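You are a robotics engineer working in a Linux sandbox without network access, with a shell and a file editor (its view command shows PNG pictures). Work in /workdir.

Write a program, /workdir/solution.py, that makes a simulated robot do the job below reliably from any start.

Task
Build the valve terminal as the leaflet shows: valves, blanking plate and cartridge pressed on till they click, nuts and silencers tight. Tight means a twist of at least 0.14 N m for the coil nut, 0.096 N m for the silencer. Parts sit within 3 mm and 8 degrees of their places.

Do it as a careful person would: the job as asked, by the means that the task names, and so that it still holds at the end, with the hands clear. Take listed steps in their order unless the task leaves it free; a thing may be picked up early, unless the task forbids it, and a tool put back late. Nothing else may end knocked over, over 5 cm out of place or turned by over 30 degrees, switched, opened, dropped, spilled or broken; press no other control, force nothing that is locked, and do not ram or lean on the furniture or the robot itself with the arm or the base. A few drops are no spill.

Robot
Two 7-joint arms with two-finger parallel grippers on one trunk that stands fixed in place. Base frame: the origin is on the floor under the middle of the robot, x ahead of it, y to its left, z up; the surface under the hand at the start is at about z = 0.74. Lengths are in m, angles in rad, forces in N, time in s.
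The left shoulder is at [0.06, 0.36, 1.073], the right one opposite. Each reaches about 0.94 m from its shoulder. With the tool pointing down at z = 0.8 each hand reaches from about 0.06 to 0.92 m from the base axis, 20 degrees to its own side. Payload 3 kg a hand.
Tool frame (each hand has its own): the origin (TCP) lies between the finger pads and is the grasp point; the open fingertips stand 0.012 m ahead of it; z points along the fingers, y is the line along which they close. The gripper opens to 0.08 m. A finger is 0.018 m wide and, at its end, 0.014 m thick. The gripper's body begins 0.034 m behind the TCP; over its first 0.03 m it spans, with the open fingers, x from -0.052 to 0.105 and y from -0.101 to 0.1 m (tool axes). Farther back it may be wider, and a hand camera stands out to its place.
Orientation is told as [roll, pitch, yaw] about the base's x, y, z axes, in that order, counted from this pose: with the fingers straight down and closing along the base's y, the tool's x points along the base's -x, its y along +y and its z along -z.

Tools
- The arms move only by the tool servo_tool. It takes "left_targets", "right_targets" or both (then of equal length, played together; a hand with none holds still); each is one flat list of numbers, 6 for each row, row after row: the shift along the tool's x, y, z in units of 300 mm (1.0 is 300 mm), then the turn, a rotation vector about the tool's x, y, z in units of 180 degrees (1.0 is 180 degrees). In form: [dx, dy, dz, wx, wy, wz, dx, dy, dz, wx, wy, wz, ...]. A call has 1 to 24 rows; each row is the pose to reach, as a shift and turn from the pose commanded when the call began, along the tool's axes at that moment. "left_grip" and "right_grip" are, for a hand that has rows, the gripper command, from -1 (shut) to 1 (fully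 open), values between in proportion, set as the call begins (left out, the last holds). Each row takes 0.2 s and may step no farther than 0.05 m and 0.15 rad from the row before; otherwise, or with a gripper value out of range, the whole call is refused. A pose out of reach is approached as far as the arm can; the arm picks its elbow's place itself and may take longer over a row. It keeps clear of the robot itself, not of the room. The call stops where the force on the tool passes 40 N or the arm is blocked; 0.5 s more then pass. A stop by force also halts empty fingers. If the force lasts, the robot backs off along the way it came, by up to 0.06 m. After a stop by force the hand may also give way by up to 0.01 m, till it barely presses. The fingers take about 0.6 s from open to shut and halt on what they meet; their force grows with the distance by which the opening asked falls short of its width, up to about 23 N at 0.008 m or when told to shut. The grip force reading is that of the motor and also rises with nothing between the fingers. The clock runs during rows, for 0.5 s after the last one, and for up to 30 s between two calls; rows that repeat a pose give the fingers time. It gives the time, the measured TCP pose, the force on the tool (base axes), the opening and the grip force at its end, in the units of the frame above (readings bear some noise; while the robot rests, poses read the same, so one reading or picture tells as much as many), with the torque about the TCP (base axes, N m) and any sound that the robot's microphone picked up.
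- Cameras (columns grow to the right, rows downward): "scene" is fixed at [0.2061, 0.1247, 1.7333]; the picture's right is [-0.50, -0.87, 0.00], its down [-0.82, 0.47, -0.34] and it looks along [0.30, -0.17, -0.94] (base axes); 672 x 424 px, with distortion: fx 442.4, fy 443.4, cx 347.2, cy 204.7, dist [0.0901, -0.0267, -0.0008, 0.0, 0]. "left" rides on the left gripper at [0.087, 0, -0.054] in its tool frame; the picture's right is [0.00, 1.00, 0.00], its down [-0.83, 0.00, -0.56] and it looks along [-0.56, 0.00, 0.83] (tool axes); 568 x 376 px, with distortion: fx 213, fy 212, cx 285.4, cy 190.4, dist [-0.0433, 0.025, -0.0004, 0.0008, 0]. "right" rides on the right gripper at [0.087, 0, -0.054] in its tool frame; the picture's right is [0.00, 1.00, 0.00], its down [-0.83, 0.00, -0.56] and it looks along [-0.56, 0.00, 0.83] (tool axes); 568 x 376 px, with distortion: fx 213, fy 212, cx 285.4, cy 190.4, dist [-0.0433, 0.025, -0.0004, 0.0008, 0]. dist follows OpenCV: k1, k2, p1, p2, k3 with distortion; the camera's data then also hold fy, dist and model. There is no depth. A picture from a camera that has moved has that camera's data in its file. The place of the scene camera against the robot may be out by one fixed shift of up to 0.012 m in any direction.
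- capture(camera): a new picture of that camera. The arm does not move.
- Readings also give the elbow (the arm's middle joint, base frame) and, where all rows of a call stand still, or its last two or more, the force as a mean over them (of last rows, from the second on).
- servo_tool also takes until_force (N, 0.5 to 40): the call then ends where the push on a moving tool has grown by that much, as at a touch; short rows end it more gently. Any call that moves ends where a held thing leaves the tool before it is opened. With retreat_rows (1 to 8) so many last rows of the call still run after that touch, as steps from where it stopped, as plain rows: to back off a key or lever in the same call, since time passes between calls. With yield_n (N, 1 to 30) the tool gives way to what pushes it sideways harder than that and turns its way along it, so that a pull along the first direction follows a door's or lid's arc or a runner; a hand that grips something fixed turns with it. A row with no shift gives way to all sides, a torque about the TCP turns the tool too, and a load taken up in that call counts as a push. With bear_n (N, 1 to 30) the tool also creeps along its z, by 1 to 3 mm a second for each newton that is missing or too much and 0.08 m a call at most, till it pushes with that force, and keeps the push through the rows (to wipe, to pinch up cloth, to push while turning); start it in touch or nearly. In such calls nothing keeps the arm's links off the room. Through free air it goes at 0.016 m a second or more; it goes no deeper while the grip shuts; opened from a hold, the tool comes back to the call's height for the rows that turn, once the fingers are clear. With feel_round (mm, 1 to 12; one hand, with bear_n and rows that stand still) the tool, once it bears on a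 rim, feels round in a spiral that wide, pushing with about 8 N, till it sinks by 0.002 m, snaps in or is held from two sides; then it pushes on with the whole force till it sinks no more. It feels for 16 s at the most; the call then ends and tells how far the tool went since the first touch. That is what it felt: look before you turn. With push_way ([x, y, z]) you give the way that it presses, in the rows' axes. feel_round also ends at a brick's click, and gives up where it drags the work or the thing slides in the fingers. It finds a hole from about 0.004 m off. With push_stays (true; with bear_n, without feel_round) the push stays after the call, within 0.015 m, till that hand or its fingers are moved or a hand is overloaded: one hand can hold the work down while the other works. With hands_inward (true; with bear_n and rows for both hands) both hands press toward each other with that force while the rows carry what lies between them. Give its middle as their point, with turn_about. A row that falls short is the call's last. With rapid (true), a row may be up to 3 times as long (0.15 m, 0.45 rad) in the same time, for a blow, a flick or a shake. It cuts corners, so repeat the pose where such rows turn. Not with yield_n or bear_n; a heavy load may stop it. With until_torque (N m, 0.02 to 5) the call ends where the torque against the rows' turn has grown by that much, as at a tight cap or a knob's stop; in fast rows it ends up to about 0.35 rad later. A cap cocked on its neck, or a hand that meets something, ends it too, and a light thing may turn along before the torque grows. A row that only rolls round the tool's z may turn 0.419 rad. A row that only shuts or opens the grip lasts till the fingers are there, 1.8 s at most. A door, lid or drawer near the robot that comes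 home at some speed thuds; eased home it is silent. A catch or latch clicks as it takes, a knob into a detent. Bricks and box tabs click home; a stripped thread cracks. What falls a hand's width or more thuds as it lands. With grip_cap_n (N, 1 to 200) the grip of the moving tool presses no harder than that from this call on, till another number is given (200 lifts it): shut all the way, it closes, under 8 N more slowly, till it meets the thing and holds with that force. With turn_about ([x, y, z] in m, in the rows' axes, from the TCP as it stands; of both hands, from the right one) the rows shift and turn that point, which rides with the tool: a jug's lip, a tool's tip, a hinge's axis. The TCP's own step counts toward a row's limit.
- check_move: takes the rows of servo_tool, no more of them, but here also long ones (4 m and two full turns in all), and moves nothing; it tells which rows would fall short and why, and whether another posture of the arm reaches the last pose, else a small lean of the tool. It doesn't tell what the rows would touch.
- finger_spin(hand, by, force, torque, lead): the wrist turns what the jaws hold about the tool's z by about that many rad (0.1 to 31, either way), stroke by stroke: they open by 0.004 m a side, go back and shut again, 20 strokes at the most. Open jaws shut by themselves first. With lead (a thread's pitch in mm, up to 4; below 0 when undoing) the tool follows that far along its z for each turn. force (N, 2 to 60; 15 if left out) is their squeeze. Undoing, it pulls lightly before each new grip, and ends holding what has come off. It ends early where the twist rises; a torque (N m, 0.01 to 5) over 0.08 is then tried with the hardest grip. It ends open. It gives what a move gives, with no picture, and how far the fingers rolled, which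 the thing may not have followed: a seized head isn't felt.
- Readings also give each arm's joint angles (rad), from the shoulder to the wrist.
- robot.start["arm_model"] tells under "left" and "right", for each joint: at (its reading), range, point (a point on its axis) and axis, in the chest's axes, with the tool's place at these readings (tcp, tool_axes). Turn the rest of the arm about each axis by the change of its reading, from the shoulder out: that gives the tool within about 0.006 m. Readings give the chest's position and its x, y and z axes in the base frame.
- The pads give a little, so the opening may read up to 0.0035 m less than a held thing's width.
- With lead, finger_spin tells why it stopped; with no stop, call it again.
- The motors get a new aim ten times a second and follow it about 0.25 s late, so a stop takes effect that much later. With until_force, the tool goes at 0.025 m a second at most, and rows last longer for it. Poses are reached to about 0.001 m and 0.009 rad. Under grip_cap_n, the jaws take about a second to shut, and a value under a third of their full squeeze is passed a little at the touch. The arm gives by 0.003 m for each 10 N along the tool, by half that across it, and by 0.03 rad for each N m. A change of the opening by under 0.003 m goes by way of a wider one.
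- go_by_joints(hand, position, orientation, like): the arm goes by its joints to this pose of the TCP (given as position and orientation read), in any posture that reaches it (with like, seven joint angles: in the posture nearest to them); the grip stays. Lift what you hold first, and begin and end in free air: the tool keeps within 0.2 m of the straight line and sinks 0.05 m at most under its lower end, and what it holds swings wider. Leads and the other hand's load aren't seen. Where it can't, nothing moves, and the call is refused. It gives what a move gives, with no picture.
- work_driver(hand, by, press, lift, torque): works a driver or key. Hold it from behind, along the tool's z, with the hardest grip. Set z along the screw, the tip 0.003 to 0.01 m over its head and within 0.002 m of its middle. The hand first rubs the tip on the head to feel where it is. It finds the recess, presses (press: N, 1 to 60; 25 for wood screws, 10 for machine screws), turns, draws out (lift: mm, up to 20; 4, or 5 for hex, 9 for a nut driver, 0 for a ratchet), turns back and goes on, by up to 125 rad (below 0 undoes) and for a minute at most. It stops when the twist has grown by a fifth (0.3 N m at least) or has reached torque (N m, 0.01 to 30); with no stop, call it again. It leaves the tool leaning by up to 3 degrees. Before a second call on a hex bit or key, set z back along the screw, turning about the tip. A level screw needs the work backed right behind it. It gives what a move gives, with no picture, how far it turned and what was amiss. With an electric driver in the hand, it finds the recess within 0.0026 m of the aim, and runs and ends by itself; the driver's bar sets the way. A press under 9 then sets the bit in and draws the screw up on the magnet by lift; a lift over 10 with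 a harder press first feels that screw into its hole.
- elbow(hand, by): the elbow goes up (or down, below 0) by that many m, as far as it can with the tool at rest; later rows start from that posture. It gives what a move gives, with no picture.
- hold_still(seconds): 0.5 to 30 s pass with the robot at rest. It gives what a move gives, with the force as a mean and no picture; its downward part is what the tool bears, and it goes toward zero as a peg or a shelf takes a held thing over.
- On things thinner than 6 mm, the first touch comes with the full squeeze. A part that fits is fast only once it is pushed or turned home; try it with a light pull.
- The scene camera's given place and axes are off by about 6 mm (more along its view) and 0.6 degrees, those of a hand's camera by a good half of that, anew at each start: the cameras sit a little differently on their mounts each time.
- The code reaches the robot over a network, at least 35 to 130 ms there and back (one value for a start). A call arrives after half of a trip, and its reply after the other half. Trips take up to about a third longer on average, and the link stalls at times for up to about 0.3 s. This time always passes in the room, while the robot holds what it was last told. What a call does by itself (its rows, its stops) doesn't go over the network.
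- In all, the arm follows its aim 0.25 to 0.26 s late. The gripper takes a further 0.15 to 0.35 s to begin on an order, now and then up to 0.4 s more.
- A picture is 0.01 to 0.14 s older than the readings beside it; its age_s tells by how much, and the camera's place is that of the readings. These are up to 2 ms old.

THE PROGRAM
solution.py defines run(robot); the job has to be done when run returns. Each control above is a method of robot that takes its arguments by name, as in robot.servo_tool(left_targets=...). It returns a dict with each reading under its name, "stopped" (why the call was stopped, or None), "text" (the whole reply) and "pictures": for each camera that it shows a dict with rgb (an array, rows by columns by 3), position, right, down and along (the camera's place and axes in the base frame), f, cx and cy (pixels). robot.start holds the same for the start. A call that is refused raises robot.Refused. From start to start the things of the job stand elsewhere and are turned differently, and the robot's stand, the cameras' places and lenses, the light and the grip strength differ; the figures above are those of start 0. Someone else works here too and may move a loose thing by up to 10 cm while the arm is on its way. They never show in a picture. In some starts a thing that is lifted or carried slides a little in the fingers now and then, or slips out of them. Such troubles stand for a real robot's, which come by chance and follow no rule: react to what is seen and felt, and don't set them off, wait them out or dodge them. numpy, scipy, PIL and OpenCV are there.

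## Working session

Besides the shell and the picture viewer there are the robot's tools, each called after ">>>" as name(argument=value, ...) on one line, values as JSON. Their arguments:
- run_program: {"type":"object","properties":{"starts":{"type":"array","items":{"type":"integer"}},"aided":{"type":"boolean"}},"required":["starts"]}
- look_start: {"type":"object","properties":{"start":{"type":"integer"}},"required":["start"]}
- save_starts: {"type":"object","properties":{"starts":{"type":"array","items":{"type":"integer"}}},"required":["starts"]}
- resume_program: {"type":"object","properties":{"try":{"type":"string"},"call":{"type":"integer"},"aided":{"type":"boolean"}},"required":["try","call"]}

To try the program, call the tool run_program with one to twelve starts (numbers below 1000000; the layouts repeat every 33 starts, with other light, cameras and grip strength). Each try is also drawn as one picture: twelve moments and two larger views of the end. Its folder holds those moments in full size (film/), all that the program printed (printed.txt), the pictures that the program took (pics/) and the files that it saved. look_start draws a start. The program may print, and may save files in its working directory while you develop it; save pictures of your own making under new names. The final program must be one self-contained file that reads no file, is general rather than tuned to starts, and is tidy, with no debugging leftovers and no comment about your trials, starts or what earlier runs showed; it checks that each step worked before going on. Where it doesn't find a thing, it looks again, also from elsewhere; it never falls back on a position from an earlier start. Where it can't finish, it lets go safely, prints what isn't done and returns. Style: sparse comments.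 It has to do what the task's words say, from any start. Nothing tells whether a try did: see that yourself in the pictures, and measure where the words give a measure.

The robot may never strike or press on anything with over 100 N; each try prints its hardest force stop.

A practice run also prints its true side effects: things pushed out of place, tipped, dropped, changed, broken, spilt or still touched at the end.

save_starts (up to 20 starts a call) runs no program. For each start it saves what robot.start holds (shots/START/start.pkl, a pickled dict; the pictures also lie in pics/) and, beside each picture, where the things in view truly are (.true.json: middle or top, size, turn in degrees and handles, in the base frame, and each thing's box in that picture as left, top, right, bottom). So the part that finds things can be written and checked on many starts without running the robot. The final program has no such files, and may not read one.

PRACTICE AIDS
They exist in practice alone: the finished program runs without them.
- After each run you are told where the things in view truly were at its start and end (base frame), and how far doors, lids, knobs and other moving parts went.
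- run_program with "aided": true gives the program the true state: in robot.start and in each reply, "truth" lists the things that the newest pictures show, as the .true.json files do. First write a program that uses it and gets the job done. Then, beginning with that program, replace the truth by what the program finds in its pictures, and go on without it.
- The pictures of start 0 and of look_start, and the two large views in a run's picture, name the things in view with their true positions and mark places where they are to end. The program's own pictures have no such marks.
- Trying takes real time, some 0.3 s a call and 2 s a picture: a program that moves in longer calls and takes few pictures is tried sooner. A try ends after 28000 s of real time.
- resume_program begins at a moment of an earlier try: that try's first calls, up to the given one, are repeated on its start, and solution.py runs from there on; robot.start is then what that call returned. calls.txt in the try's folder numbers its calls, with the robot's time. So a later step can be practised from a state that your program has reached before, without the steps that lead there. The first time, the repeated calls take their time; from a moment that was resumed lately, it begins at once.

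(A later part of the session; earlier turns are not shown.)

```bash
cd /workdir; for s in 190 289 223; do echo == $s; cut -c1-175 runs/012_start$s/exp.txt | grep -v "^  back"| sed 's/  */ /g'; done
```

```text
== 190
variant 0
grip t 10.7 p [-127.7 31.6 3.4] yaw 1.57 F [-0.66, -0.15, 0.19] T [0.0, -0.01, 0.02] w 0.0086 ff 22.7 
 touch off 3.0 dir 6 t 19.2 p [ 31.4 -23.5 48.2] yaw -0.01 F [0.0, 0.1, 0.1] T [0.0, 0.03, -0.01] w 0.0086 ff 22.8 6 (right hand): the force on the to 
 bear t 21.4 p [ 33.1 -23.1 47.9] yaw -0.01 F [-2.28, -1.86, 12.22] T [-0.12, 0.07, 0.0] w 0.0086 ff 22.8 
 touch off 2.0 dir 6 t 25.6 p [ 29.9 -24.8 46.1] yaw -0.01 F [-0.1, 0.0, 0.2] T [0.02, 0.03, -0.03] w 0.0086 ff 22.8 5 (right hand): the force on the to 
 bear t 27.8 p [ 30.4 -24.7 41.3] yaw -0.01 F [-4.68, -0.73, 10.71] T [0.0, 0.04, -0.02] w 0.0086 ff 23.3 
 touch off 1.2 dir 6 t 32.7 p [ 29.4 -24.7 41.4] yaw -0.01 F [1.2, -0.7, 1.1] T [0.01, 0.0, 0.01] w 0.0086 ff 22.9 8 (right hand): the force on the to 
 bear t 34.9 p [ 29.7 -24.4 40.9] yaw -0.01 F [-2.56, -1.5, 12.25] T [-0.06, -0.06, 0.01] w 0.0086 ff 22.5 
 touch off 0.0 dir 6 t 39.7 p [ 28.5 -24.4 41.4] yaw 0.00 F [0.4, -0.8, 1.6] T [0.01, -0.04, 0.0] w 0.0086 ff 23.4 8 (right hand): the force on the to 
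 bear t 41.9 p [ 27.7 -24.7 40.2] yaw 0.00 F [-7.36, -5.57, 12.32] T [-0.01, -0.14, -0.04] w 0.0086 ff 23.5 heard: snap
 TRUE green valve [ 22. -25. 33.] -89.0 0
grip t 50.0 p [ 28.3 -25.2 58.4] yaw 1.56 F [0.03, 0.09, -0.11] T [0.0, 0.0, 0.03] w 0.0082 ff 22.8 
 push[1, 0, 0] t 51.2 p [ 28.8 -25.3 58.9] yaw 1.56 F [-1.13, 0.56, 0.25] T [0.0, 0.07, 0.04] w 0.0082 ff 23.0 
 push[1, 0, 0] t 52.4 p [ 29.3 -25.4 58.8] yaw 1.56 F [-2.11, 0.32, 0.04] T [0.02, 0.11, 0.02] w 0.0082 ff 23.1 
 push[1, 0, 0] t 53.6 p [ 29.9 -25. 58.2] yaw 1.56 F [-3.05, -0.72, -0.15] T [-0.03, 0.14, 0.01] w 0.0083 ff 23.1 
 push[1, 0, 0] t 54.8 p [ 30. -25.1 58.2] yaw 1.56 F [-3.47, -0.01, 0.28] T [0.02, 0.19, 0.07] w 0.0082 ff 23.0 
 push[1, 0, 0] t 56.0 p [ 30.6 -25.2 58.4] yaw 1.57 F [-4.98, -0.15, -0.13] T [0.03, 0.2, -0.02] w 0.0083 ff 23.1 
 push[1, 0, 0] t 57.1 p [ 30.9 -25.1 58.4] yaw 1.57 F [-5.95, 0.27, -0.01] T [0.01, 0.28, 0.01] w 0.0081 ff 22.8 
 push[1, 0, 0] t 58.3 p [ 31. -25.2 58.4] yaw 1.57 F [-5.78, 0.18, -0.12] T [0.02, 0.3, 0.02] w 0.0081 ff 23.2 
 repress t 61.1 p [ 28.3 -24.6 55.3] yaw 1.57 F [-10.66, -3.01, 12.47] T [-0.01, 0.13, 0.03] w 0.008 ff 23.0 heard: snap
grip t 69.1 p [ 28.1 -24.9 57.4] yaw 0.00 F [0.23, 1.14, -0.14] T [0.06, -0.03, -0.01] w 0.0082 ff 22.6 
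 push[0, 1, 0] t 70.3 p [ 28.1 -24.9 57.4] yaw 0.00 F [0.4, 2.11, 0.0] T [0.06, -0.01, 0.03] w 0.0082 ff 23.1 
 push[0, 1, 0] t 71.5 p [ 28.1 -24.9 57.4] yaw 0.00 F [-3.32, 0.69, 0.68] T [0.07, 0.02, -0.01] w 0.0082 ff 23.2 
 push[0, 1, 0] t 72.7 p [ 28.1 -24.9 57.4] yaw 0.00 F [-3.34, 0.93, 0.41] T [0.01, -0.02, -0.02] w 0.0082 ff 23.2 
 push[0, 1, 0] t 73.9 p [ 28.1 -24.8 57.4] yaw 0.00 F [-2.23, -1.22, 0.47] T [0.04, 0.04, -0.02] w 0.0082 ff 22.4 
 push[0, 1, 0] t 75.1 p [ 28.2 -24.8 57.4] yaw 0.00 F [-4.21, -3.86, 1.02] T [0.05, 0.01, 0.0] w 0.0082 ff 23.3 
 push[0, 1, 0] t 76.2 p [ 29.4 -23.1 58.8] yaw 0.00 F [-0.25, -2.6, 1.76] T [-0.13, 0.01, -0.01] w 0.0083 ff 23.1 heard: pop
 repress t 79.0 p [ 28.8 -24.7 55.5] yaw 0.00 F [-2.03, -4.49, 11.94] T [-0.08, 0.03, -0.02] w 0.0083 ff 23.4 heard: snap
grip t 84.2 p [ 28.3 -24.6 57.4] yaw 0.00 F [-0.05, -0.11, 0.12] T [0.0, -0.01, 0.0] w 0.0083 ff 22.5 
 push[0, 0, 1] t 85.4 p [ 28.3 -24.6 57.4] yaw 0.00 F [0.39, 0.34, -2.12] T [0.03, -0.02, 0.01] w 0.0083 ff 22.7 
 push[0, 0, 1] t 86.6 p [ 28.3 -24.7 57.4] yaw 0.00 F [0.93, 0.64, -7.28] T [0.01, -0.01, 0.02] w 0.0083 ff 23.3 
 push[0, 0, 1] t 87.8 p [ 28.3 -24.7 57.4] yaw 0.00 F [0.66, 0.8, -10.78] T [0.02, -0.01, -0.03] w 0.0083 ff 22.6 
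 push[0, 0, 1] t 89.0 p [ 28.3 -24.5 58.1] yaw 0.00 F [-0.01, 0.72, -11.81] T [0.0, -0.01, 0.0] w 0.0082 ff 22.7 
 push[0, 0, 1] t 90.2 p [ 28.3 -24.4 59.5] yaw 0.00 F [-0.33, 0.74, -11.66] T [-0.03, 0.01, -0.04] w 0.0082 ff 23.2 
 push[0, 0, 1] t 91.4 p [ 28.3 -24.6 60.5] yaw 0.00 F [-0.18, 0.41, -11.93] T [-0.03, -0.01, 0.01] w 0.0082 ff 23.1 
 push[0, 0, 1] t 92.5 p [ 28.2 -24.8 63.2] yaw 0.00 F [0.09, 2.59, -11.27] T [0.03, 0.0, 0.02] w 0.008 ff 22.6 
 repress t 95.3 p [ 29.6 -24.7 61.3] yaw 0.00 F [-7.4, -2.74, 12.14] T [-0.03, 0.06, 0.02] w 0.008 ff 22.8 
 TRUE green valve [ 22. -25. 33.] -90.0 0
grip t 106.5 p [-126.5 -115.6 -10.9] yaw 0.58 F [0.07, -0.14, 0.16] T [-0.01, 0.01, 0.0] w 0.0257 ff 23.2 
coil off 0.0 t 117.2 p [ 27.9 -25.1 51.3] yaw -0.00 F [0.2, 0.2, 0.0] T [0.01, 0.03, 0.03] w 0.0257 ff 22.7 20 (right hand): the force on the t 
grip t 128.1 p [ -78. -232.8 -24.4] yaw 1.57 F [0.17, 0.02, 0.16] T [-0.01, -0.01, 0.0] w 0.021 ff 23.1 
nut off 1.2 t 138.5 p [ 27.1 -25.7 77.1] yaw -2.52 F [-0.7, 0.5, -0.8] T [0.01, 0.0, 0.03] w 0.0211 ff 23.3 7 (right hand): the force on the to 
 TRUE green valve [ 22. -25. 33.] -90.0 0
 TRUE coil nut [ 28. -25. 70.] 157.0 0
mode 1
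 turn t 142.9 p [ 27.8 -24.7 77.3] yaw -1.05 F [0.6, -0.7, 2.1] T [-0.03, 0.03, 0.03] w 0.0211 ff 22.7 heard: pop
 turn t 151.3 p [ 28.6 -25. 75. ] yaw -1.06 F [-0.7, -1.1, 0.3] T [-0.05, -0.01, 0.03] w 0.021 ff 22.8 
 turn t 159.5 p [ 28.8 -25.4 74. ] yaw -1.06 F [0.4, -0.5, -0.3] T [-0.03, 0.0, 0.0] w 0.0212 ff 23.1 
 turn t 167.9 p [ 28.7 -24.7 73.7] yaw -1.07 F [-0.6, -0.9, 0.3] T [-0.03, 0.05, 0.04] w 0.0209 ff 23.1 
 turn t 175.8 p [ 28.5 -25.3 72.2] yaw -1.07 F [-0.1, -0.2, 0.8] T [-0.01, 0.02, 0.0] w 0.0211 ff 23.1 
 turn t 184.3 p [ 28.5 -25.7 71.5] yaw -1.08 F [0.1, -0.5, 0.7] T [-0.05, -0.01, -0.01] w 0.0211 ff 23.3 
 turn t 192.4 p [ 29.1 -25.9 70.7] yaw -1.08 F [-0.2, -0.7, 0.2] T [-0.05, 0.01, 0.02] w 0.021 ff 22.8 
 turn t 200.6 p [ 28.8 -25.5 70.2] yaw -0.72 F [-0.3, -0.5, -0.5] T [-0.06, 0.02, -0.03] w 0.0207 ff 23.4 14 (right hand): the torque grew by 
 slip t 207.3 p [ 29.5 -25.9 71.3] yaw -0.24 F [0.4, 0.3, -0.6] T [0.06, -0.03, 0.07] w 0.0208 ff 22.5 
 TRUE solenoid coil [ 35. -25. 41.] -92.0 0
 TRUE green valve [ 22. -25. 34.] -92.0 0
 TRUE coil nut [ 29. -25. 63.] 146.0 0
grip t 210.2 p [ 29.7 -26.4 72.1] yaw -0.24 F [-0.02, -0.07, -0.1] T [-0.03, -0.03, 0.01] w 0.0209 ff 23.3 
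 repress t 212.4 p [ 30.6 -25.4 68.4] yaw -0.24 F [-3.24, -1.8, 16.19] T [-0.17, 0.16, 0.0] w 0.0212 ff 22.7 heard: snap
== 289
variant 0
grip t 11.1 p [-128. 32.6 3.7] yaw 1.57 F [0.12, 0.03, -0.11] T [0.02, -0.02, 0.0] w 0.0086 ff 27.4 
 touch off 3.0 dir 336 t 19.3 p [ 30.7 -27.4 48.6] yaw 0.00 F [1.0, -0.6, 0.0] T [0.02, 0.01, 0.0] w 0.0086 ff 28.1 5 (right hand): the force on the to 
 bear t 21.4 p [ 31.2 -27.3 48.5] yaw 0.00 F [-2.83, -2.13, 12.25] T [0.0, 0.08, -0.04] w 0.0086 ff 28.1 
 touch off 2.0 dir 336 t 25.5 p [ 29.8 -25.2 47.2] yaw 0.00 F [-0.4, 1.2, -0.3] T [-0.03, 0.02, -0.02] w 0.0086 ff 28.1 5 (right hand): the force on the to 
 bear t 27.6 p [ 28.5 -24.5 41.4] yaw 0.00 F [-8.28, -2.26, 10.96] T [-0.04, 0.08, 0.0] w 0.0086 ff 28.1 heard: snap
 TRUE green valve [ 22. -25. 33.] -89.0 0
grip t 35.0 p [ 27.8 -24.3 58.2] yaw 1.57 F [0.18, 0.1, 0.02] T [0.03, 0.03, 0.01] w 0.0083 ff 27.8 
 push[1, 0, 0] t 36.1 p [ 27.8 -24.3 58.2] yaw 1.57 F [0.35, 0.29, 0.2] T [0.0, 0.0, -0.03] w 0.0083 ff 28.2 
 push[1, 0, 0] t 37.3 p [ 28.7 -24.5 58.7] yaw 1.57 F [-0.49, -0.02, -0.03] T [-0.03, 0.05, -0.01] w 0.0083 ff 28.4 
 push[1, 0, 0] t 38.5 p [ 29.2 -24.5 58.6] yaw 1.57 F [-1.78, -0.4, 0.01] T [-0.02, 0.1, 0.0] w 0.0083 ff 27.9 
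 push[1, 0, 0] t 39.6 p [ 29.6 -24.5 58.4] yaw 1.57 F [-2.59, 0.1, 0.14] T [-0.02, 0.12, 0.02] w 0.0083 ff 28.0 
 push[1, 0, 0] t 40.8 p [ 30.1 -24. 58.3] yaw 1.57 F [-2.74, -0.93, 0.14] T [-0.07, 0.16, 0.05] w 0.0083 ff 27.6 
 push[1, 0, 0] t 41.9 p [ 30.3 -24.1 58.3] yaw 1.57 F [-3.5, -0.52, 0.35] T [-0.03, 0.15, 0.02] w 0.0083 ff 27.8 
 push[1, 0, 0] t 43.1 p [ 31. -23.9 58.4] yaw 1.57 F [-4.89, -0.68, 0.34] T [-0.05, 0.27, 0.02] w 0.0084 ff 28.6 
 repress t 45.8 p [ 28.6 -24.3 56.8] yaw 1.57 F [-10.93, -2.45, 13.05] T [-0.09, 0.11, -0.02] w 0.0083 ff 28.5 heard: snap
grip t 53.7 p [ 27.9 -25.2 57.2] yaw 0.01 F [-0.33, 0.6, 0.04] T [0.05, 0.01, 0.01] w 0.0083 ff 27.8 heard: pop
 push[0, 1, 0] t 54.8 p [ 27.9 -25.2 57.2] yaw 0.01 F [-0.54, 0.97, 0.0] T [0.02, 0.03, 0.01] w 0.0083 ff 27.8 
 push[0, 1, 0] t 56.1 p [ 28. -24. 58.3] yaw 0.01 F [-0.32, -0.6, 0.24] T [0.01, 0.04, 0.01] w 0.0083 ff 28.0 
 push[0, 1, 0] t 57.3 p [ 28.2 -23.4 58. ] yaw 0.01 F [0.16, -1.98, 2.41] T [-0.11, -0.04, 0.03] w 0.0083 ff 27.7 
 push[0, 1, 0] t 58.4 p [ 28.1 -23. 58.1] yaw 0.01 F [0.7, -2.47, 0.93] T [-0.11, 0.0, 0.03] w 0.0083 ff 27.8 
 push[0, 1, 0] t 59.6 p [ 28.1 -23. 58.1] yaw 0.01 F [0.24, -2.49, 1.03] T [-0.12, -0.03, 0.03] w 0.0083 ff 28.3 
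 push[0, 1, 0] t 60.8 p [ 28.5 -22.5 58.4] yaw 0.01 F [0.49, -2.62, 0.66] T [-0.12, -0.05, -0.02] w 0.0083 ff 28.2 
 push[0, 1, 0] t 61.9 p [ 28.6 -22.1 58.3] yaw 0.01 F [-0.38, -3.94, 2.74] T [-0.2, 0.01, 0.04] w 0.0083 ff 28.3 
 repress t 64.6 p [ 28. -24.4 56.5] yaw 0.00 F [-2.44, -5.07, 12.81] T [-0.07, 0.0, -0.01] w 0.0083 ff 27.5 heard: snap
grip t 70.0 p [ 28.4 -24.8 57.8] yaw -0.01 F [0.01, 0.56, 0.03] T [0.02, -0.05, 0.04] w 0.0081 ff 27.9 
 push[0, 0, 1] t 71.2 p [ 28.4 -24.8 57.8] yaw -0.01 F [0.31, 0.03, -2.36] T [-0.01, 0.0, -0.01] w 0.0081 ff 27.8 
 push[0, 0, 1] t 72.3 p [ 28.4 -24.8 57.8] yaw -0.01 F [0.95, 0.75, -7.2] T [0.01, -0.05, 0.0] w 0.0081 ff 27.7 
 push[0, 0, 1] t 73.5 p [ 28.4 -24.8 57.8] yaw -0.01 F [0.78, 0.48, -10.49] T [0.07, 0.02, -0.02] w 0.0081 ff 28.0 
 push[0, 0, 1] t 74.7 p [ 28.4 -24.8 57.8] yaw -0.01 F [0.46, 0.7, -13.88] T [0.06, -0.01, 0.0] w 0.0081 ff 27.5 
 push[0, 0, 1] t 75.8 p [ 28.3 -24.6 58.2] yaw -0.01 F [0.37, 0.61, -15.82] T [0.04, -0.02, -0.02] w 0.0082 ff 28.5 
 push[0, 0, 1] t 77.0 p [ 28.4 -24.8 60.3] yaw -0.01 F [-0.47, 0.6, -15.57] T [-0.01, 0.02, -0.04] w 0.0081 ff 27.9 
 push[0, 0, 1] t 78.1 p [ 28.5 -24.8 61.1] yaw -0.01 F [0.01, 0.4, -15.93] T [0.0, 0.01, -0.03] w 0.0082 ff 27.9 
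 repress t 80.9 p [ 30. -24.5 59. ] yaw -0.01 F [-6.74, -2.17, 10.1] T [-0.03, 0.09, -0.03] w 0.0081 ff 27.8 
 TRUE green valve [ 22. -25. 33.] -90.0 0
grip t 91.7 p [-127.4 -114.5 -10.1] yaw 0.57 F [-0.01, -0.02, 0.37] T [0.0, 0.02, 0.02] w 0.0257 ff 28.5 
coil off 0.3 t 102.2 p [ 27.5 -24.2 51.9] yaw 0.00 F [-0.7, 0.4, -0.4] T [-0.03, 0.02, 0.01] w 0.0257 ff 28.3 20 (right hand): the force on the t 
grip t 112.6 p [ -77.8 -233.1 -23.9] yaw 1.57 F [-0.11, -0.11, 0.05] T [0.0, -0.01, -0.01] w 0.0208 ff 27.8 
nut off 0.5 t 122.5 p [ 28. -25. 78.] yaw -2.53 F [0.5, 1.1, 0.5] T [0.01, 0.01, -0.02] w 0.0209 ff 28.2 5 (right hand): the force on the to 
 TRUE green valve [ 22. -25. 33.] -90.0 0
 TRUE coil nut [ 28. -25. 70.] 152.0 0
mode 0
 turn t 125.9 p [ 27.8 -25.6 77.2] yaw -1.04 F [1.9, 1.4, -1.0] T [0.07, -0.1, 0.0] w 0.0209 ff 27.8 heard: pop
 turn t 133.3 p [ 27.8 -24.9 75.2] yaw -1.05 F [0.4, -0.1, 0.5] T [0.02, 0.02, -0.02] w 0.0211 ff 27.8 
 turn t 140.7 p [ 28.2 -24.8 75.3] yaw -1.06 F [0.1, -1.4, 2.3] T [-0.03, 0.01, -0.02] w 0.0207 ff 28.4 
 turn t 147.9 p [ 28.4 -24.6 74.9] yaw -1.06 F [-0.1, -0.4, 3.2] T [0.01, 0.0, -0.02] w 0.0211 ff 28.3 
 turn t 155.3 p [ 28.4 -25.6 72.7] yaw -1.05 F [1.1, 1.3, 3.0] T [0.01, 0.06, 0.0] w 0.021 ff 28.6 
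 turn t 162.6 p [ 28.2 -25.2 73. ] yaw -1.05 F [0.7, -1.1, 0.6] T [-0.02, 0.06, 0.0] w 0.0213 ff 28.0 
 turn t 169.9 p [ 28.4 -25.1 71.2] yaw -1.06 F [-0.8, 0.1, 2.9] T [-0.05, 0.06, -0.02] w 0.0211 ff 28.1 heard: snap
 turn t 177.0 p [ 27.7 -24.6 71.3] yaw -0.48 F [-0.4, 0.0, -0.7] T [0.04, 0.02, 0.06] w 0.0212 ff 28.2 13 (right hand): the torque grew by 
 slip t 183.1 p [ 27.4 -24.9 72.3] yaw -0.23 F [-2.2, 1.2, 0.1] T [0.0, -0.02, 0.22] w 0.0209 ff 28.6 
 TRUE solenoid coil [ 35. -25. 40.] -91.0 0
 TRUE green valve [ 22. -25. 33.] -92.0 0
 TRUE coil nut [ 28. -25. 62.] 137.0 0
grip t 185.9 p [ 28.6 -25.3 72.5] yaw -0.24 F [0.02, 1.05, 0.17] T [0.09, 0.01, 0.01] w 0.0211 ff 27.7 heard: pop
 repress t 188.1 p [ 29.6 -25.2 68.5] yaw -0.24 F [-4.05, -1.55, 15.78] T [-0.14, 0.24, 0.05] w 0.0211 ff 28.0 heard: snap
== 223
variant 0
grip t 9.9 p [-127.9 31.8 3.7] yaw 1.56 F [-0.15, -0.12, 0.11] T [-0.03, -0.01, -0.02] w 0.0089 ff 40.4 
 touch off 3.0 dir 339 t 18.1 p [ 29.1 -25. 47.3] yaw -0.00 F [-2.4, 0.9, 1.7] T [0.04, 0.12, 0.0] w 0.0089 ff 40.8 5 (right hand): the force on the to 
 bear t 20.3 p [ 27.9 -24.8 41.2] yaw 0.00 F [-6.91, -0.04, 10.35] T [-0.09, 0.02, 0.07] w 0.0089 ff 40.9 heard: snap
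 TRUE green valve [ 22. -25. 33.] -89.0 0
grip t 28.2 p [ 28.6 -24. 58.7] yaw 1.57 F [-0.18, -0.17, 0.27] T [0.01, -0.01, -0.01] w 0.0081 ff 41.3 
 push[1, 0, 0] t 29.4 p [ 28.6 -24. 58.7] yaw 1.57 F [-0.22, 0.37, -0.05] T [-0.02, 0.01, 0.02] w 0.0081 ff 41.2 
 push[1, 0, 0] t 30.5 p [ 29.1 -23.9 58.7] yaw 1.57 F [-2.27, -1.4, 0.67] T [-0.05, 0.1, 0.03] w 0.0081 ff 40.9 
 push[1, 0, 0] t 31.7 p [ 29.3 -23.9 58.6] yaw 1.57 F [-3.31, -1.7, 0.77] T [-0.09, 0.23, 0.02] w 0.0081 ff 40.4 
 push[1, 0, 0] t 32.8 p [ 29.7 -23.8 58.6] yaw 1.57 F [-4.71, -1.44, 1.21] T [-0.04, 0.25, 0.02] w 0.0081 ff 40.7 
 push[1, 0, 0] t 34.0 p [ 29.8 -23.8 58.6] yaw 1.57 F [-5.32, -1.23, -0.11] T [-0.06, 0.24, 0.0] w 0.0081 ff 41.3 
 push[1, 0, 0] t 35.1 p [ 29.8 -23.8 58.7] yaw 1.57 F [-4.92, -0.76, 0.03] T [-0.04, 0.24, 0.0] w 0.0081 ff 40.7 
 push[1, 0, 0] t 36.3 p [ 30.2 -23.7 58.5] yaw 1.57 F [-6.63, -1.08, 1.8] T [-0.06, 0.29, 0.0] w 0.0082 ff 41.4 
 repress t 39.0 p [ 28.7 -24.1 57.4] yaw 1.57 F [-11.58, -3.03, 13.17] T [-0.04, 0.18, 0.0] w 0.0081 ff 40.8 heard: snap
grip t 46.7 p [ 28.6 -24.8 58.1] yaw 0.00 F [0.63, 1.4, -0.34] T [-0.05, 0.01, 0.0] w 0.0081 ff 41.2 
 push[0, 1, 0] t 47.9 p [ 28.6 -24.8 58.1] yaw 0.00 F [3.04, 1.03, -0.07] T [-0.02, 0.02, 0.03] w 0.0081 ff 41.3 
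 push[0, 1, 0] t 49.0 p [ 28.6 -24.7 58.1] yaw 0.00 F [1.12, -1.97, 0.45] T [-0.04, 0.03, 0.02] w 0.0081 ff 40.9 
 push[0, 1, 0] t 50.2 p [ 28.6 -24.7 58.1] yaw 0.00 F [2.67, -2.77, 1.7] T [-0.07, 0.0, 0.04] w 0.0081 ff 41.0 
 push[0, 1, 0] t 51.3 p [ 28.6 -24.7 58.1] yaw 0.00 F [2.25, -3.02, 1.81] T [-0.04, 0.0, 0.01] w 0.0081 ff 41.4 
 push[0, 1, 0] t 52.5 p [ 28.8 -23.6 58.2] yaw 0.00 F [0.2, -5.0, 2.32] T [-0.22, -0.01, 0.05] w 0.0081 ff 41.0 heard: pop
 repress t 55.2 p [ 28.8 -24.7 58.2] yaw -0.00 F [-1.24, -6.5, 13.55] T [-0.12, 0.09, 0.0] w 0.0081 ff 41.4 
grip t 60.1 p [ 26.6 -24.7 57.3] yaw -0.00 F [0.24, 1.23, -0.15] T [0.04, -0.02, 0.01] w 0.0077 ff 40.6 
 push[0, 0, 1] t 61.2 p [ 26.6 -24.7 57.3] yaw 0.00 F [-2.3, 1.67, -0.98] T [0.03, 0.0, 0.02] w 0.0077 ff 41.2 
 push[0, 0, 1] t 62.4 p [ 26.9 -25.6 60.1] yaw 0.00 F [-0.85, 2.48, -0.56] T [0.14, 0.07, 0.02] w 0.0077 ff 40.7 heard: pop
 repress t 65.1 p [ 29.5 -24.4 57.8] yaw -0.00 F [-3.31, -1.43, 13.04] T [-0.07, 0.05, -0.02] w 0.0077 ff 40.5 
 TRUE green valve [ 22. -25. 34.] -90.0 0
grip t 74.5 p [-127.1 -115.4 -10.2] yaw 0.57 F [-0.09, 0.12, -0.22] T [0.01, 0.01, -0.02] w 0.0 ff 31.4 
coil off 1.3 t 82.9 p [ 28.2 -26. 78.5] yaw 0.00 F [0.1, 0.2, 0.3] T [0.01, -0.02, 0.02] w 0.0 ff 31.7 11 (right hand): the force on the t 
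grip t 93.4 p [ -78.5 -233.8 -24.4] yaw 1.57 F [0.09, 0.16, 0.07] T [0.0, -0.04, 0.04] w 0.0208 ff 40.7 
nut off 1.2 t 104.1 p [ 28. -25.2 77.9] yaw -2.53 F [0.8, 0.4, 0.1] T [0.03, 0.01, -0.02] w 0.0206 ff 40.6 9 (right hand): the force on the to 
 TRUE green valve [ 22. -25. 34.] -90.0 1
 TRUE coil nut [ 27. -26. 71.] 149.0 1
mode 1
 turn t 108.5 p [ 28.4 -25.6 77.2] yaw -1.06 F [0.0, 0.1, 0.1] T [-0.05, -0.01, 0.01] w 0.0206 ff 40.7 
 turn t 116.9 p [ 28.4 -25.3 76.4] yaw -1.06 F [-0.6, 0.0, 0.8] T [0.03, 0.01, 0.0] w 0.0203 ff 41.1 
 turn t 125.0 p [ 28.1 -26.4 75.2] yaw -1.06 F [-0.2, 0.0, 0.9] T [0.04, -0.02, -0.01] w 0.0209 ff 41.0 
 turn t 133.2 p [ 28.1 -26. 74.6] yaw -1.07 F [-0.2, 0.0, 0.4] T [-0.02, 0.0, 0.04] w 0.0209 ff 41.5 
 turn t 141.3 p [ 27.5 -26.2 73.6] yaw -1.08 F [-0.5, 0.5, 0.3] T [0.03, 0.01, -0.03] w 0.0206 ff 40.3 
 turn t 149.4 p [ 27.2 -25.7 72.6] yaw -1.08 F [0.5, -0.8, 0.1] T [0.01, 0.01, 0.03] w 0.0212 ff 40.8 
 turn t 157.7 p [ 27.3 -25.4 71.9] yaw -1.09 F [0.1, 0.7, 0.2] T [0.01, 0.01, 0.02] w 0.0209 ff 41.0 
 turn t 165.4 p [ 27.2 -24.9 70.9] yaw -0.22 F [0.6, 0.8, 1.2] T [0.0, 0.03, 0.0] w 0.0209 ff 41.0 12 (right hand): the torque grew by 
 slip t 171.5 p [ 26.5 -24.9 71.7] yaw -0.23 F [-0.7, 2.0, 0.3] T [0.17, 0.01, 0.19] w 0.0203 ff 41.2 
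 TRUE green valve [ 22. -25. 34.] -92.0 0
 TRUE coil nut [ 28. -25. 63.] 148.0 0
grip t 173.8 p [ 27. -26.4 71.5] yaw -0.24 F [-0.12, 0.14, -0.14] T [-0.01, -0.01, -0.02] w 0.0207 ff 41.4 
 repress t 176.0 p [ 27.8 -24.8 69.5] yaw -0.24 F [-4.02, -0.54, 16.49] T [-0.22, 0.05, -0.03] w 0.0205 ff 40.9 
```

```bash
cd /workdir; for s in 256 355 454 388 421; do echo == $s; cut -c1-175 runs/012_start$s/exp.txt | grep -v "^  back"| sed 's/  */ /g'; done; for s in 322 487; do echo == $s; cut -c1-175 runs/012_start$s/exp.txt | head -16| sed 's/  */ /g'; done
```

```text
== 256
variant 2
grip t 8.6 p [-171. -164.2 -6.5] yaw 0.00 F [0.02, 0.03, 0.08] T [-0.04, 0.01, 0.02] w 0.0148 ff 40.6 
 touch off 3.0 dir 155 t 15.4 p [-36.5 2.2 31.7] yaw 0.00 F [0.8, 0.4, 1.0] T [0.0, -0.04, 0.0] w 0.0148 ff 40.1 4 (right hand): the force on the to 
 bear t 17.6 p [-34.6 2.7 30.9] yaw 0.00 F [-1.56, -1.57, 13.56] T [-0.01, 0.05, 0.0] w 0.0148 ff 40.0 
 touch off 2.0 dir 155 t 21.7 p [-34.9 0.7 31.5] yaw 0.00 F [-0.4, 0.7, 0.0] T [0.01, -0.01, 0.02] w 0.0148 ff 40.3 4 (right hand): the force on the to 
 bear t 23.9 p [-32.9 0.3 24.3] yaw 0.00 F [-0.69, -3.18, 11.0] T [-0.01, 0.03, 0.01] w 0.0148 ff 40.6 heard: snap
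 TRUE supply cartridge [-33. 0. 9.] 115.0 0
grip t 33.6 p [-91.1 -38.2 3.4] yaw -0.00 F [-0.12, 0.07, -0.15] T [-0.04, 0.03, 0.01] w 0.0129 ff 40.8 
 touch off 3.0 dir 239 t 46.2 p [-34.7 -64.1 41.4] yaw -2.53 F [-0.3, 0.6, -0.8] T [0.03, -0.01, -0.01] w 0.0129 ff 39.8 4 (right hand): the force on the to 
 bear t 48.4 p [-34.4 -63.9 41.4] yaw -2.53 F [-0.52, -0.27, 3.49] T [-0.03, 0.0, 0.02] w 0.0128 ff 39.8 
 touch off 2.0 dir 239 t 52.6 p [-34.3 -63.5 41.2] yaw -2.53 F [0.5, -0.4, -0.6] T [-0.01, -0.04, -0.03] w 0.0128 ff 40.1 5 (right hand): the force on the to 
 bear t 54.8 p [-33.4 -63.8 41.4] yaw -2.53 F [-0.85, 0.28, 3.19] T [0.03, 0.02, 0.03] w 0.0128 ff 40.2 
 touch off 1.2 dir 239 t 59.1 p [-33.8 -62.7 40.3] yaw -2.53 F [-0.3, 0.5, 0.0] T [0.01, -0.05, 0.0] w 0.0128 ff 39.9 5 (right hand): the force on the to 
 bear t 61.3 p [-34. -62.6 39.9] yaw -2.53 F [2.0, 0.81, 2.89] T [0.05, -0.09, -0.02] w 0.0128 ff 40.2 
 touch off 0.0 dir 239 t 65.7 p [-32.6 -61.6 37.6] yaw -2.53 F [-0.4, 0.8, 0.0] T [-0.01, 0.0, -0.01] w 0.0128 ff 40.1 5 (right hand): the force on the to 
 bear t 67.9 p [-32.5 -61.6 37.6] yaw -2.53 F [-4.14, -1.56, 3.53] T [-0.04, 0.02, 0.02] w 0.0128 ff 40.2 
 TRUE silencer [-33. -62. 14.] -91.0 0
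mode 1
 turn t 72.4 p [-33.1 -61.5 36.8] yaw -1.05 F [-3.3, -0.6, 2.2] T [0.0, 0.02, -0.05] w 0.0128 ff 40.0 
 turn t 81.1 p [-32.9 -61.9 34.5] yaw -1.06 F [-0.3, 0.7, -0.1] T [-0.02, -0.01, -0.02] w 0.0129 ff 40.1 
 turn t 89.4 p [-33.1 -61.5 35.5] yaw -1.06 F [-0.5, 0.3, 0.9] T [0.0, -0.02, 0.0] w 0.0127 ff 40.1 
 turn t 97.8 p [-32.5 -61.7 37.2] yaw -0.46 F [-1.4, -0.3, 0.5] T [-0.04, 0.03, 0.09] w 0.0124 ff 40.3 13 (right hand): the torque grew by 
 slip t 104.1 p [-33.3 -61.6 37.5] yaw -0.24 F [-1.6, -0.2, 3.2] T [0.01, 0.01, 0.09] w 0.0119 ff 40.0 
 TRUE silencer [-33. -62. 12.] -92.0 0
 deep slip t 110.5 p [-33.8 -61.3 24.6] yaw -0.23 F [0.1, 0.5, -0.8] T [0.01, 0.01, 0.11] w 0.0171 ff 39.9 
 TRUE silencer [-33. -62. 12.] -92.0 0
== 355
variant 2
grip t 8.2 p [-170.8 -163.8 -5.7] yaw 0.00 F [0.01, 0.0, 0.06] T [0.03, 0.02, -0.04] w 0.0147 ff 44.2 
 touch off 3.0 dir 332 t 15.1 p [-31. -1.1 32.3] yaw -0.01 F [1.0, 0.0, 1.0] T [0.01, -0.04, -0.02] w 0.0147 ff 43.9 4 (right hand): the force on the to 
 bear t 17.3 p [-30.8 0.5 30.5] yaw -0.00 F [-4.63, -0.76, 13.04] T [0.05, 0.14, 0.0] w 0.0147 ff 44.0 
 touch off 2.0 dir 332 t 21.5 p [-31.6 0.4 29.7] yaw 0.00 F [-0.7, 1.0, -0.5] T [0.02, 0.03, 0.03] w 0.0147 ff 44.2 6 (right hand): the force on the to 
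 bear t 23.7 p [-32.4 0.6 25.2] yaw 0.01 F [-7.26, -1.19, 12.16] T [-0.03, 0.05, 0.02] w 0.0147 ff 43.7 heard: snap
 TRUE supply cartridge [-33. 0. 9.] 116.0 0
grip t 33.6 p [-91.4 -39. 3.5] yaw -0.00 F [-0.06, -0.01, 0.18] T [-0.02, 0.01, 0.01] w 0.013 ff 43.8 
 touch off 3.0 dir 329 t 45.8 p [-30.8 -63.9 41.7] yaw -2.53 F [0.3, 1.6, 0.4] T [0.0, 0.02, -0.03] w 0.013 ff 44.1 3 (right hand): the force on the to 
 bear t 48.0 p [-30.6 -63.8 41.6] yaw -2.53 F [-0.75, -0.14, 3.5] T [-0.02, 0.03, -0.01] w 0.013 ff 44.0 
 touch off 2.0 dir 329 t 52.1 p [-31.2 -62.1 39.7] yaw -2.53 F [-1.0, 0.6, -1.0] T [0.01, 0.02, -0.03] w 0.013 ff 43.9 5 (right hand): the force on the to 
 bear t 54.3 p [-31.4 -61.7 39.4] yaw -2.53 F [-1.92, 1.24, 3.34] T [0.05, 0.11, 0.01] w 0.013 ff 43.7 
 touch off 1.2 dir 329 t 58.7 p [-32.5 -61.4 37.4] yaw -2.53 F [0.1, 0.8, 0.2] T [0.05, 0.02, 0.03] w 0.0129 ff 43.9 6 (right hand): the force on the to 
 bear t 60.9 p [-32.5 -61.5 37.4] yaw -2.52 F [-2.49, 1.69, 3.27] T [0.03, 0.0, 0.02] w 0.0129 ff 44.2 
 TRUE silencer [-33. -62. 14.] -91.0 0
mode 1
 turn t 65.3 p [-33.1 -61.4 36.9] yaw -1.05 F [-1.8, 3.7, 2.4] T [0.06, 0.05, -0.04] w 0.0129 ff 43.7 
 turn t 74.1 p [-32.8 -62. 34.5] yaw -1.05 F [0.4, 1.1, -0.8] T [-0.01, -0.04, -0.02] w 0.0127 ff 44.3 
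 turn t 82.4 p [-33. -61.5 35.8] yaw -1.06 F [0.6, 0.7, -0.3] T [-0.02, -0.01, -0.01] w 0.0121 ff 43.8 
 turn t 90.4 p [-32.4 -62. 36.9] yaw -0.46 F [0.1, 0.1, -0.1] T [0.0, 0.01, -0.08] w 0.0125 ff 44.2 13 (right hand): the torque grew by 
 slip t 96.6 p [-32.9 -61.9 37.2] yaw -0.23 F [0.4, -1.1, 2.6] T [0.0, -0.03, 0.15] w 0.0122 ff 43.9 
 TRUE silencer [-33. -62. 12.] -91.0 0
 deep slip t 102.5 p [-32.9 -61.6 24.1] yaw -0.23 F [0.8, 0.7, -0.2] T [0.01, 0.0, 0.23] w 0.0173 ff 44.3 
 TRUE silencer [-33. -62. 12.] -91.0 0
== 454
variant 2
grip t 8.1 p [-171. -165.5 -7.2] yaw -0.01 F [0.19, 0.01, 0.19] T [-0.01, -0.02, 0.06] w 0.015 ff 28.8 
 touch off 3.0 dir 114 t 14.9 p [-34.1 3. 30.6] yaw 0.00 F [0.4, 0.2, 0.7] T [-0.03, 0.01, -0.01] w 0.015 ff 29.0 4 (right hand): the force on the to 
 bear t 17.1 p [-32.5 3.6 30.1] yaw 0.00 F [-1.85, -1.87, 13.58] T [-0.05, 0.07, -0.01] w 0.015 ff 29.0 
 touch off 2.0 dir 114 t 21.5 p [-33. 1.1 29.1] yaw 0.00 F [1.0, -0.9, 0.3] T [-0.05, -0.01, 0.0] w 0.015 ff 29.1 6 (right hand): the force on the to 
 bear t 23.6 p [-33.1 0.7 23.3] yaw 0.00 F [-1.61, -5.94, 11.37] T [-0.07, 0.0, 0.06] w 0.015 ff 29.1 heard: snap
 TRUE supply cartridge [-33. 0. 9.] 116.0 0
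grip t 33.0 p [-91.4 -39.4 2.2] yaw -0.01 F [-0.07, 0.06, 0.04] T [-0.02, -0.02, 0.01] w 0.0136 ff 28.9 
 touch off 3.0 dir 67 t 45.6 p [-32. -59.3 39.1] yaw -2.52 F [-0.2, 0.0, -0.5] T [0.02, 0.04, 0.03] w 0.0136 ff 29.1 5 (right hand): the force on the to 
 bear t 47.8 p [-31.9 -59.7 38.7] yaw -2.52 F [-1.41, -1.14, 3.52] T [-0.03, 0.05, -0.01] w 0.0136 ff 28.5 
 TRUE silencer [-32. -60. 17.] -91.0 1
mode 1
 turn t 52.2 p [-33.4 -60.9 35.7] yaw -1.05 F [-1.5, 0.9, 3.8] T [0.0, 0.06, -0.03] w 0.0135 ff 29.0 
 turn t 61.0 p [-32.6 -62.1 35.3] yaw -1.06 F [-0.3, -1.4, 0.9] T [0.01, -0.01, -0.02] w 0.0131 ff 29.1 
 turn t 69.3 p [-32.9 -61.1 36. ] yaw -1.06 F [-2.6, 2.1, 0.2] T [0.03, 0.04, 0.03] w 0.0127 ff 29.3 
 turn t 77.5 p [-32.7 -61.8 36.2] yaw -0.72 F [-2.2, 0.4, 0.8] T [0.0, 0.03, 0.04] w 0.0124 ff 29.6 14 (right hand): the torque grew by 
 slip t 84.2 p [-33.1 -61.5 37.4] yaw -0.23 F [0.4, -3.0, 1.9] T [-0.01, -0.06, 0.11] w 0.0123 ff 29.1 
 TRUE silencer [-33. -62. 12.] -93.0 0
 deep slip t 90.0 p [-32.4 -61.8 24.8] yaw -0.23 F [0.6, -0.8, 0.5] T [-0.01, -0.02, 0.12] w 0.0178 ff 28.5 
 TRUE silencer [-33. -62. 12.] -105.0 0
== 388
variant 1
grip t 9.8 p [-128.4 32.1 2.6] yaw 1.56 F [0.19, 0.0, 0.16] T [-0.01, 0.01, 0.0] w 0.0086 ff 21.0 
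 touch off 3.0 dir 139 t 18.3 p [ 24.3 -24.1 47.7] yaw 0.00 F [0.4, 0.4, -0.3] T [-0.01, 0.05, -0.02] w 0.0086 ff 21.2 6 (right hand): the force on the to 
 bear t 20.4 p [ 24.9 -23.7 47.6] yaw 0.00 F [-4.27, -1.85, 12.51] T [-0.11, 0.07, -0.02] w 0.0086 ff 20.9 
 touch off 2.0 dir 139 t 24.7 p [ 27.4 -23.7 46.6] yaw 0.00 F [2.5, -1.3, 0.4] T [-0.09, -0.09, 0.01] w 0.0086 ff 21.0 6 (right hand): the force on the to 
 bear t 26.9 p [ 28.2 -24.9 40.7] yaw 0.00 F [0.81, -5.41, 10.23] T [-0.01, 0.09, 0.0] w 0.0086 ff 21.4 heard: snap
 TRUE green valve [ 22. -25. 33.] -90.0 0
grip t 36.4 p [-125.5 -114.4 -10. ] yaw 0.57 F [0.11, 0.24, 0.19] T [0.01, -0.02, -0.02] w 0.0259 ff 21.0 
coil off 1.6 t 44.9 p [ 28.7 -23.5 91.4] yaw 0.01 F [-0.5, -1.4, 0.5] T [-0.06, 0.02, -0.01] w 0.0259 ff 20.8 4 (right hand): the force on the to 
grip t 55.2 p [ -78.6 -233.1 -23.1] yaw 1.57 F [-0.1, 0.01, -0.16] T [-0.01, -0.01, -0.03] w 0.021 ff 21.1 
nut off 0.7 t 64.7 p [ 28.4 -24.6 78.5] yaw -2.54 F [0.3, -1.9, -2.1] T [0.05, 0.04, 0.01] w 0.021 ff 20.2 4 (right hand): the force on the to 
 TRUE green valve [ 22. -25. 33.] -90.0 0
 TRUE coil nut [ 28. -25. 70.] 151.0 0
mode 0
 turn t 68.0 p [ 27.2 -24.6 77.5] yaw -0.59 F [-1.6, -0.3, 0.5] T [0.0, -0.02, 0.04] w 0.0212 ff 21.2 14 (right hand): the torque grew by 
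 slip t 74.8 p [ 28.2 -25. 78.5] yaw -0.24 F [-0.6, -3.7, 0.3] T [0.0, -0.02, 0.05] w 0.0208 ff 21.3 
 TRUE solenoid coil [ 35. -25. 46.] -88.0 3
 TRUE green valve [ 22. -25. 33.] -92.0 0
 TRUE coil nut [ 28. -25. 69.] -117.0 0
grip t 77.6 p [ 27.9 -23.6 78.5] yaw -0.24 F [-0.86, -1.91, 0.43] T [-0.17, 0.08, 0.04] w 0.0211 ff 21.2 
 repress t 79.8 p [ 28.7 -24.8 74.8] yaw -0.24 F [-4.92, -6.58, 15.52] T [-0.29, 0.23, 0.01] w 0.0212 ff 20.8 heard: snap
== 421
variant 1
grip t 9.9 p [-128.1 32.1 4.2] yaw 1.56 F [-0.1, 0.01, 0.23] T [0.04, 0.0, -0.01] w 0.0086 ff 34.7 
 touch off 3.0 dir 320 t 18.0 p [ 29. -26.9 49. ] yaw -0.01 F [-0.3, 0.0, -0.1] T [0.03, -0.02, 0.0] w 0.0086 ff 34.8 4 (right hand): the force on the to 
 bear t 20.1 p [ 28. -24.9 42.2] yaw -0.01 F [-7.08, 2.27, 10.5] T [0.05, 0.13, 0.02] w 0.0086 ff 35.0 heard: snap
 TRUE green valve [ 22. -25. 33.] -90.0 0
grip t 29.8 p [-126.8 -115.5 -10.3] yaw 0.57 F [-0.22, -0.08, 0.09] T [-0.03, -0.04, 0.04] w 0.0257 ff 35.1 
coil off 0.7 t 40.2 p [ 28.7 -24.9 51.8] yaw -0.01 F [0.4, 0.2, 1.0] T [-0.01, -0.03, 0.02] w 0.0257 ff 35.5 20 (right hand): the force on the t 
grip t 50.9 p [ -77.7 -233. -23.5] yaw 1.57 F [-0.09, -0.16, 0.11] T [0.01, 0.01, 0.0] w 0.0206 ff 34.7 
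nut off 0.6 t 60.6 p [ 28.5 -25.1 79.5] yaw -2.53 F [-1.0, 1.9, -0.5] T [0.06, -0.02, -0.02] w 0.0206 ff 34.8 4 (right hand): the force on the to 
 TRUE green valve [ 22. -25. 33.] -90.0 0
 TRUE coil nut [ 28. -25. 71.] 149.0 1
mode 0
 turn t 64.0 p [ 28.7 -26.7 79. ] yaw -1.03 F [0.1, -0.1, -0.1] T [-0.06, -0.01, -0.01] w 0.0206 ff 35.0 heard: pop
 turn t 71.3 p [ 28.6 -24.5 77.4] yaw -1.05 F [-1.0, -2.1, 1.0] T [-0.16, 0.07, 0.01] w 0.0206 ff 34.6 
 turn t 78.6 p [ 28.4 -24.9 76.2] yaw -1.04 F [0.4, 0.1, 0.2] T [0.03, 0.0, -0.01] w 0.0209 ff 35.3 
 turn t 86.0 p [ 28.5 -25.5 75.7] yaw -1.04 F [-0.7, 1.6, -0.3] T [0.08, -0.01, 0.02] w 0.021 ff 35.3 
 turn t 93.4 p [ 28.5 -25.6 74.8] yaw -1.04 F [-0.8, 0.2, 0.3] T [-0.04, 0.0, 0.03] w 0.0208 ff 35.1 
 turn t 100.7 p [ 28.2 -25. 74.3] yaw -1.05 F [0.3, -0.8, 0.6] T [-0.05, -0.01, 0.04] w 0.0211 ff 34.8 
 turn t 108.0 p [ 28.6 -25.6 73.1] yaw -1.05 F [0.6, 0.4, 3.2] T [0.02, 0.01, 0.01] w 0.0209 ff 35.3 
 turn t 115.5 p [ 28.2 -25. 72.2] yaw -1.04 F [0.3, -1.4, 0.4] T [-0.05, 0.01, 0.0] w 0.0211 ff 34.6 
 turn t 121.1 p [ 28.6 -25. 72.2] yaw 2.75 F [-1.8, 1.9, 0.9] T [0.05, 0.05, -0.04] w 0.0208 ff 35.0 5 (right hand): the torque grew by 
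 slip t 130.3 p [ 28.9 -25.2 73.2] yaw -0.23 F [-0.3, 1.4, 0.5] T [-0.01, -0.01, 0.14] w 0.0208 ff 35.0 
 TRUE solenoid coil [ 35. -25. 41.] -92.0 0
 TRUE green valve [ 22. -25. 34.] -92.0 0
 TRUE coil nut [ 28. -25. 63.] 41.0 0
grip t 132.8 p [ 28.9 -25.3 73.3] yaw -0.23 F [-0.16, -0.28, 0.17] T [0.0, 0.0, 0.02] w 0.0211 ff 35.0 
 repress t 135.0 p [ 28.9 -25. 71.9] yaw -0.24 F [-6.82, -3.13, 16.83] T [-0.06, 0.11, -0.05] w 0.0211 ff 35.0 heard: snap
== 322
variant 0
grip t 9.7 p [-128. 31. 4.8] yaw 1.57 F [-0.21, 0.22, 0.12] T [-0.01, 0.0, -0.02] w 0.0083 ff 30.0 
 touch off 3.0 dir 136 t 18.0 p [ 25.9 -24. 48.3] yaw -0.01 F [0.7, -0.4, 0.1] T [0.02, -0.03, -0.02] w 0.0083 ff 29.7 5 (right hand): the force on the to 
 bear t 20.2 p [ 26.8 -24.8 42.8] yaw 0.00 F [-0.59, -3.26, 10.83] T [-0.04, 0.02, -0.03] w 0.0083 ff 29.8 heard: snap
 TRUE green valve [ 22. -25. 33.] -90.0 0
grip t 28.3 p [ 27.5 -24.8 57.8] yaw 1.57 F [0.01, -0.02, 0.08] T [0.0, 0.0, 0.0] w 0.0001 ff 23.3 
 push[1, 0, 0] t 29.5 p [ 28.3 -25.6 57.7] yaw 1.57 F [-0.03, -0.22, -0.13] T [0.02, 0.05, 0.04] w 0.0001 ff 23.2 
 push[1, 0, 0] t 30.7 p [ 28.3 -25.6 57.9] yaw 1.57 F [0.34, 0.28, -0.14] T [0.0, -0.01, 0.01] w 0.0001 ff 23.3 
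 push[1, 0, 0] t 31.8 p [ 29.7 -24.9 57.7] yaw 1.57 F [0.19, 0.07, -0.1] T [0.05, -0.04, 0.03] w 0.0001 ff 22.9 
 push[1, 0, 0] t 33.0 p [ 29.8 -24.9 57.7] yaw 1.57 F [-0.24, 0.05, 0.26] T [0.02, 0.02, -0.02] w 0.0001 ff 23.3 
 push[1, 0, 0] t 34.2 p [ 31.2 -24.6 57.7] yaw 1.57 F [0.02, -0.06, 0.25] T [-0.01, 0.01, -0.02] w 0.0001 ff 23.4 
 push[1, 0, 0] t 35.4 p [ 31.2 -24.6 57.7] yaw 1.57 F [0.11, 0.3, -0.04] T [0.01, -0.03, 0.0] w 0.0001 ff 23.5 
 push[1, 0, 0] t 36.6 p [ 31.9 -25. 57.9] yaw 1.57 F [-0.12, 0.09, 0.26] T [0.01, 0.03, 0.0] w 0.0001 ff 23.4 
 repress t 39.4 p [ 29.4 -22.3 44.1] yaw 1.57 F [-1.77, 0.6, 9.43] T [-0.01, 0.19, 0.02] w 0.0001 ff 23.4 
grip t 47.0 p [ 28.5 -25. 57.6] yaw 0.00 F [0.14, -0.01, 0.12] T [0.01, 0.0, 0.02] w 0.0 ff 23.0 
 push[0, 1, 0] t 48.2 p [ 28. -23.7 57.4] yaw 0.00 F [-0.01, 0.0, 0.38] T [0.04, -0.01, 0.0] w 0.0 ff 23.6 
== 487
variant 0
grip t 10.7 p [-127.6 32.4 4.2] yaw 1.58 F [-0.08, -0.17, -0.06] T [0.03, -0.01, -0.03] w 0.0086 ff 44.8 
 touch off 3.0 dir 90 t 19.2 p [ 28.8 -23.6 36.8] yaw 0.00 F [-0.5, 0.2, 0.3] T [-0.01, 0.03, 0.03] w 0.0001 ff 35.0 
 bear t 21.4 p [ 29.1 -22.9 19.2] yaw 0.00 F [-2.87, -1.47, 8.82] T [-0.04, 0.0, 0.0] w 0.0001 ff 34.8 
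 touch off 2.0 dir 90 t 26.3 p [ 27.7 -22.1 38.3] yaw -0.01 F [0.0, -0.7, -0.1] T [0.01, -0.01, 0.02] w 0.0001 ff 34.8 
 bear t 27.8 p [ 28.2 -22.7 19.4] yaw -0.01 F [-0.01, -0.19, 0.94] T [-0.05, 0.01, -0.01] w 0.0001 ff 0.3 5 (right hand): the force on the to 
 touch off 1.2 dir 90 t 32.6 p [ 28.4 -22.9 35.9] yaw -0.01 F [0.2, -0.8, 0.6] T [0.0, 0.02, -0.02] w 0.0001 ff 0.1 
 bear t 34.8 p [ 29.2 -22. 19.4] yaw -0.01 F [-3.8, -1.79, 9.63] T [-0.07, 0.04, -0.03] w 0.0006 ff 1.2 
 touch off 0.0 dir 90 t 39.7 p [ 27.6 -24.1 37.5] yaw 0.00 F [0.1, -0.5, -0.4] T [0.03, -0.01, -0.03] w 0.0002 ff 0.0 
 bear t 41.9 p [ 28.3 -23.6 19.5] yaw 0.00 F [-4.19, -1.66, 9.28] T [-0.05, 0.05, -0.04] w 0.0005 ff 1.0 
grip t 49.9 p [ 27.7 -24.9 58.7] yaw 1.57 F [0.07, 0.17, -0.16] T [-0.02, 0.01, 0.0] w 0.0 ff 35.1 
 push[1, 0, 0] t 51.0 p [ 28.8 -24.9 58.7] yaw 1.57 F [0.13, 0.59, 0.0] T [0.0, -0.02, 0.03] w 0.0 ff 34.7 
 push[1, 0, 0] t 52.2 p [ 28.8 -24.9 58.7] yaw 1.57 F [-0.12, 0.11, -0.08] T [0.0, 0.02, 0.0] w 0.0 ff 35.3 
 push[1, 0, 0] t 53.4 p [ 29.9 -24.7 58.9] yaw 1.57 F [0.0, -0.1, 0.06] T [-0.02, -0.01, -0.04] w 0.0 ff 35.0 
 push[1, 0, 0] t 54.6 p [ 29.9 -24.7 58.9] yaw 1.57 F [-0.16, 0.14, 0.32] T [-0.01, 0.03, -0.02] w 0.0 ff 35.2 
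 push[1, 0, 0] t 55.8 p [ 30.8 -24.6 58.9] yaw 1.57 F [-0.2, -0.07, 0.11] T [0.0, 0.05, 0.03] w 0.0 ff 34.5 
```

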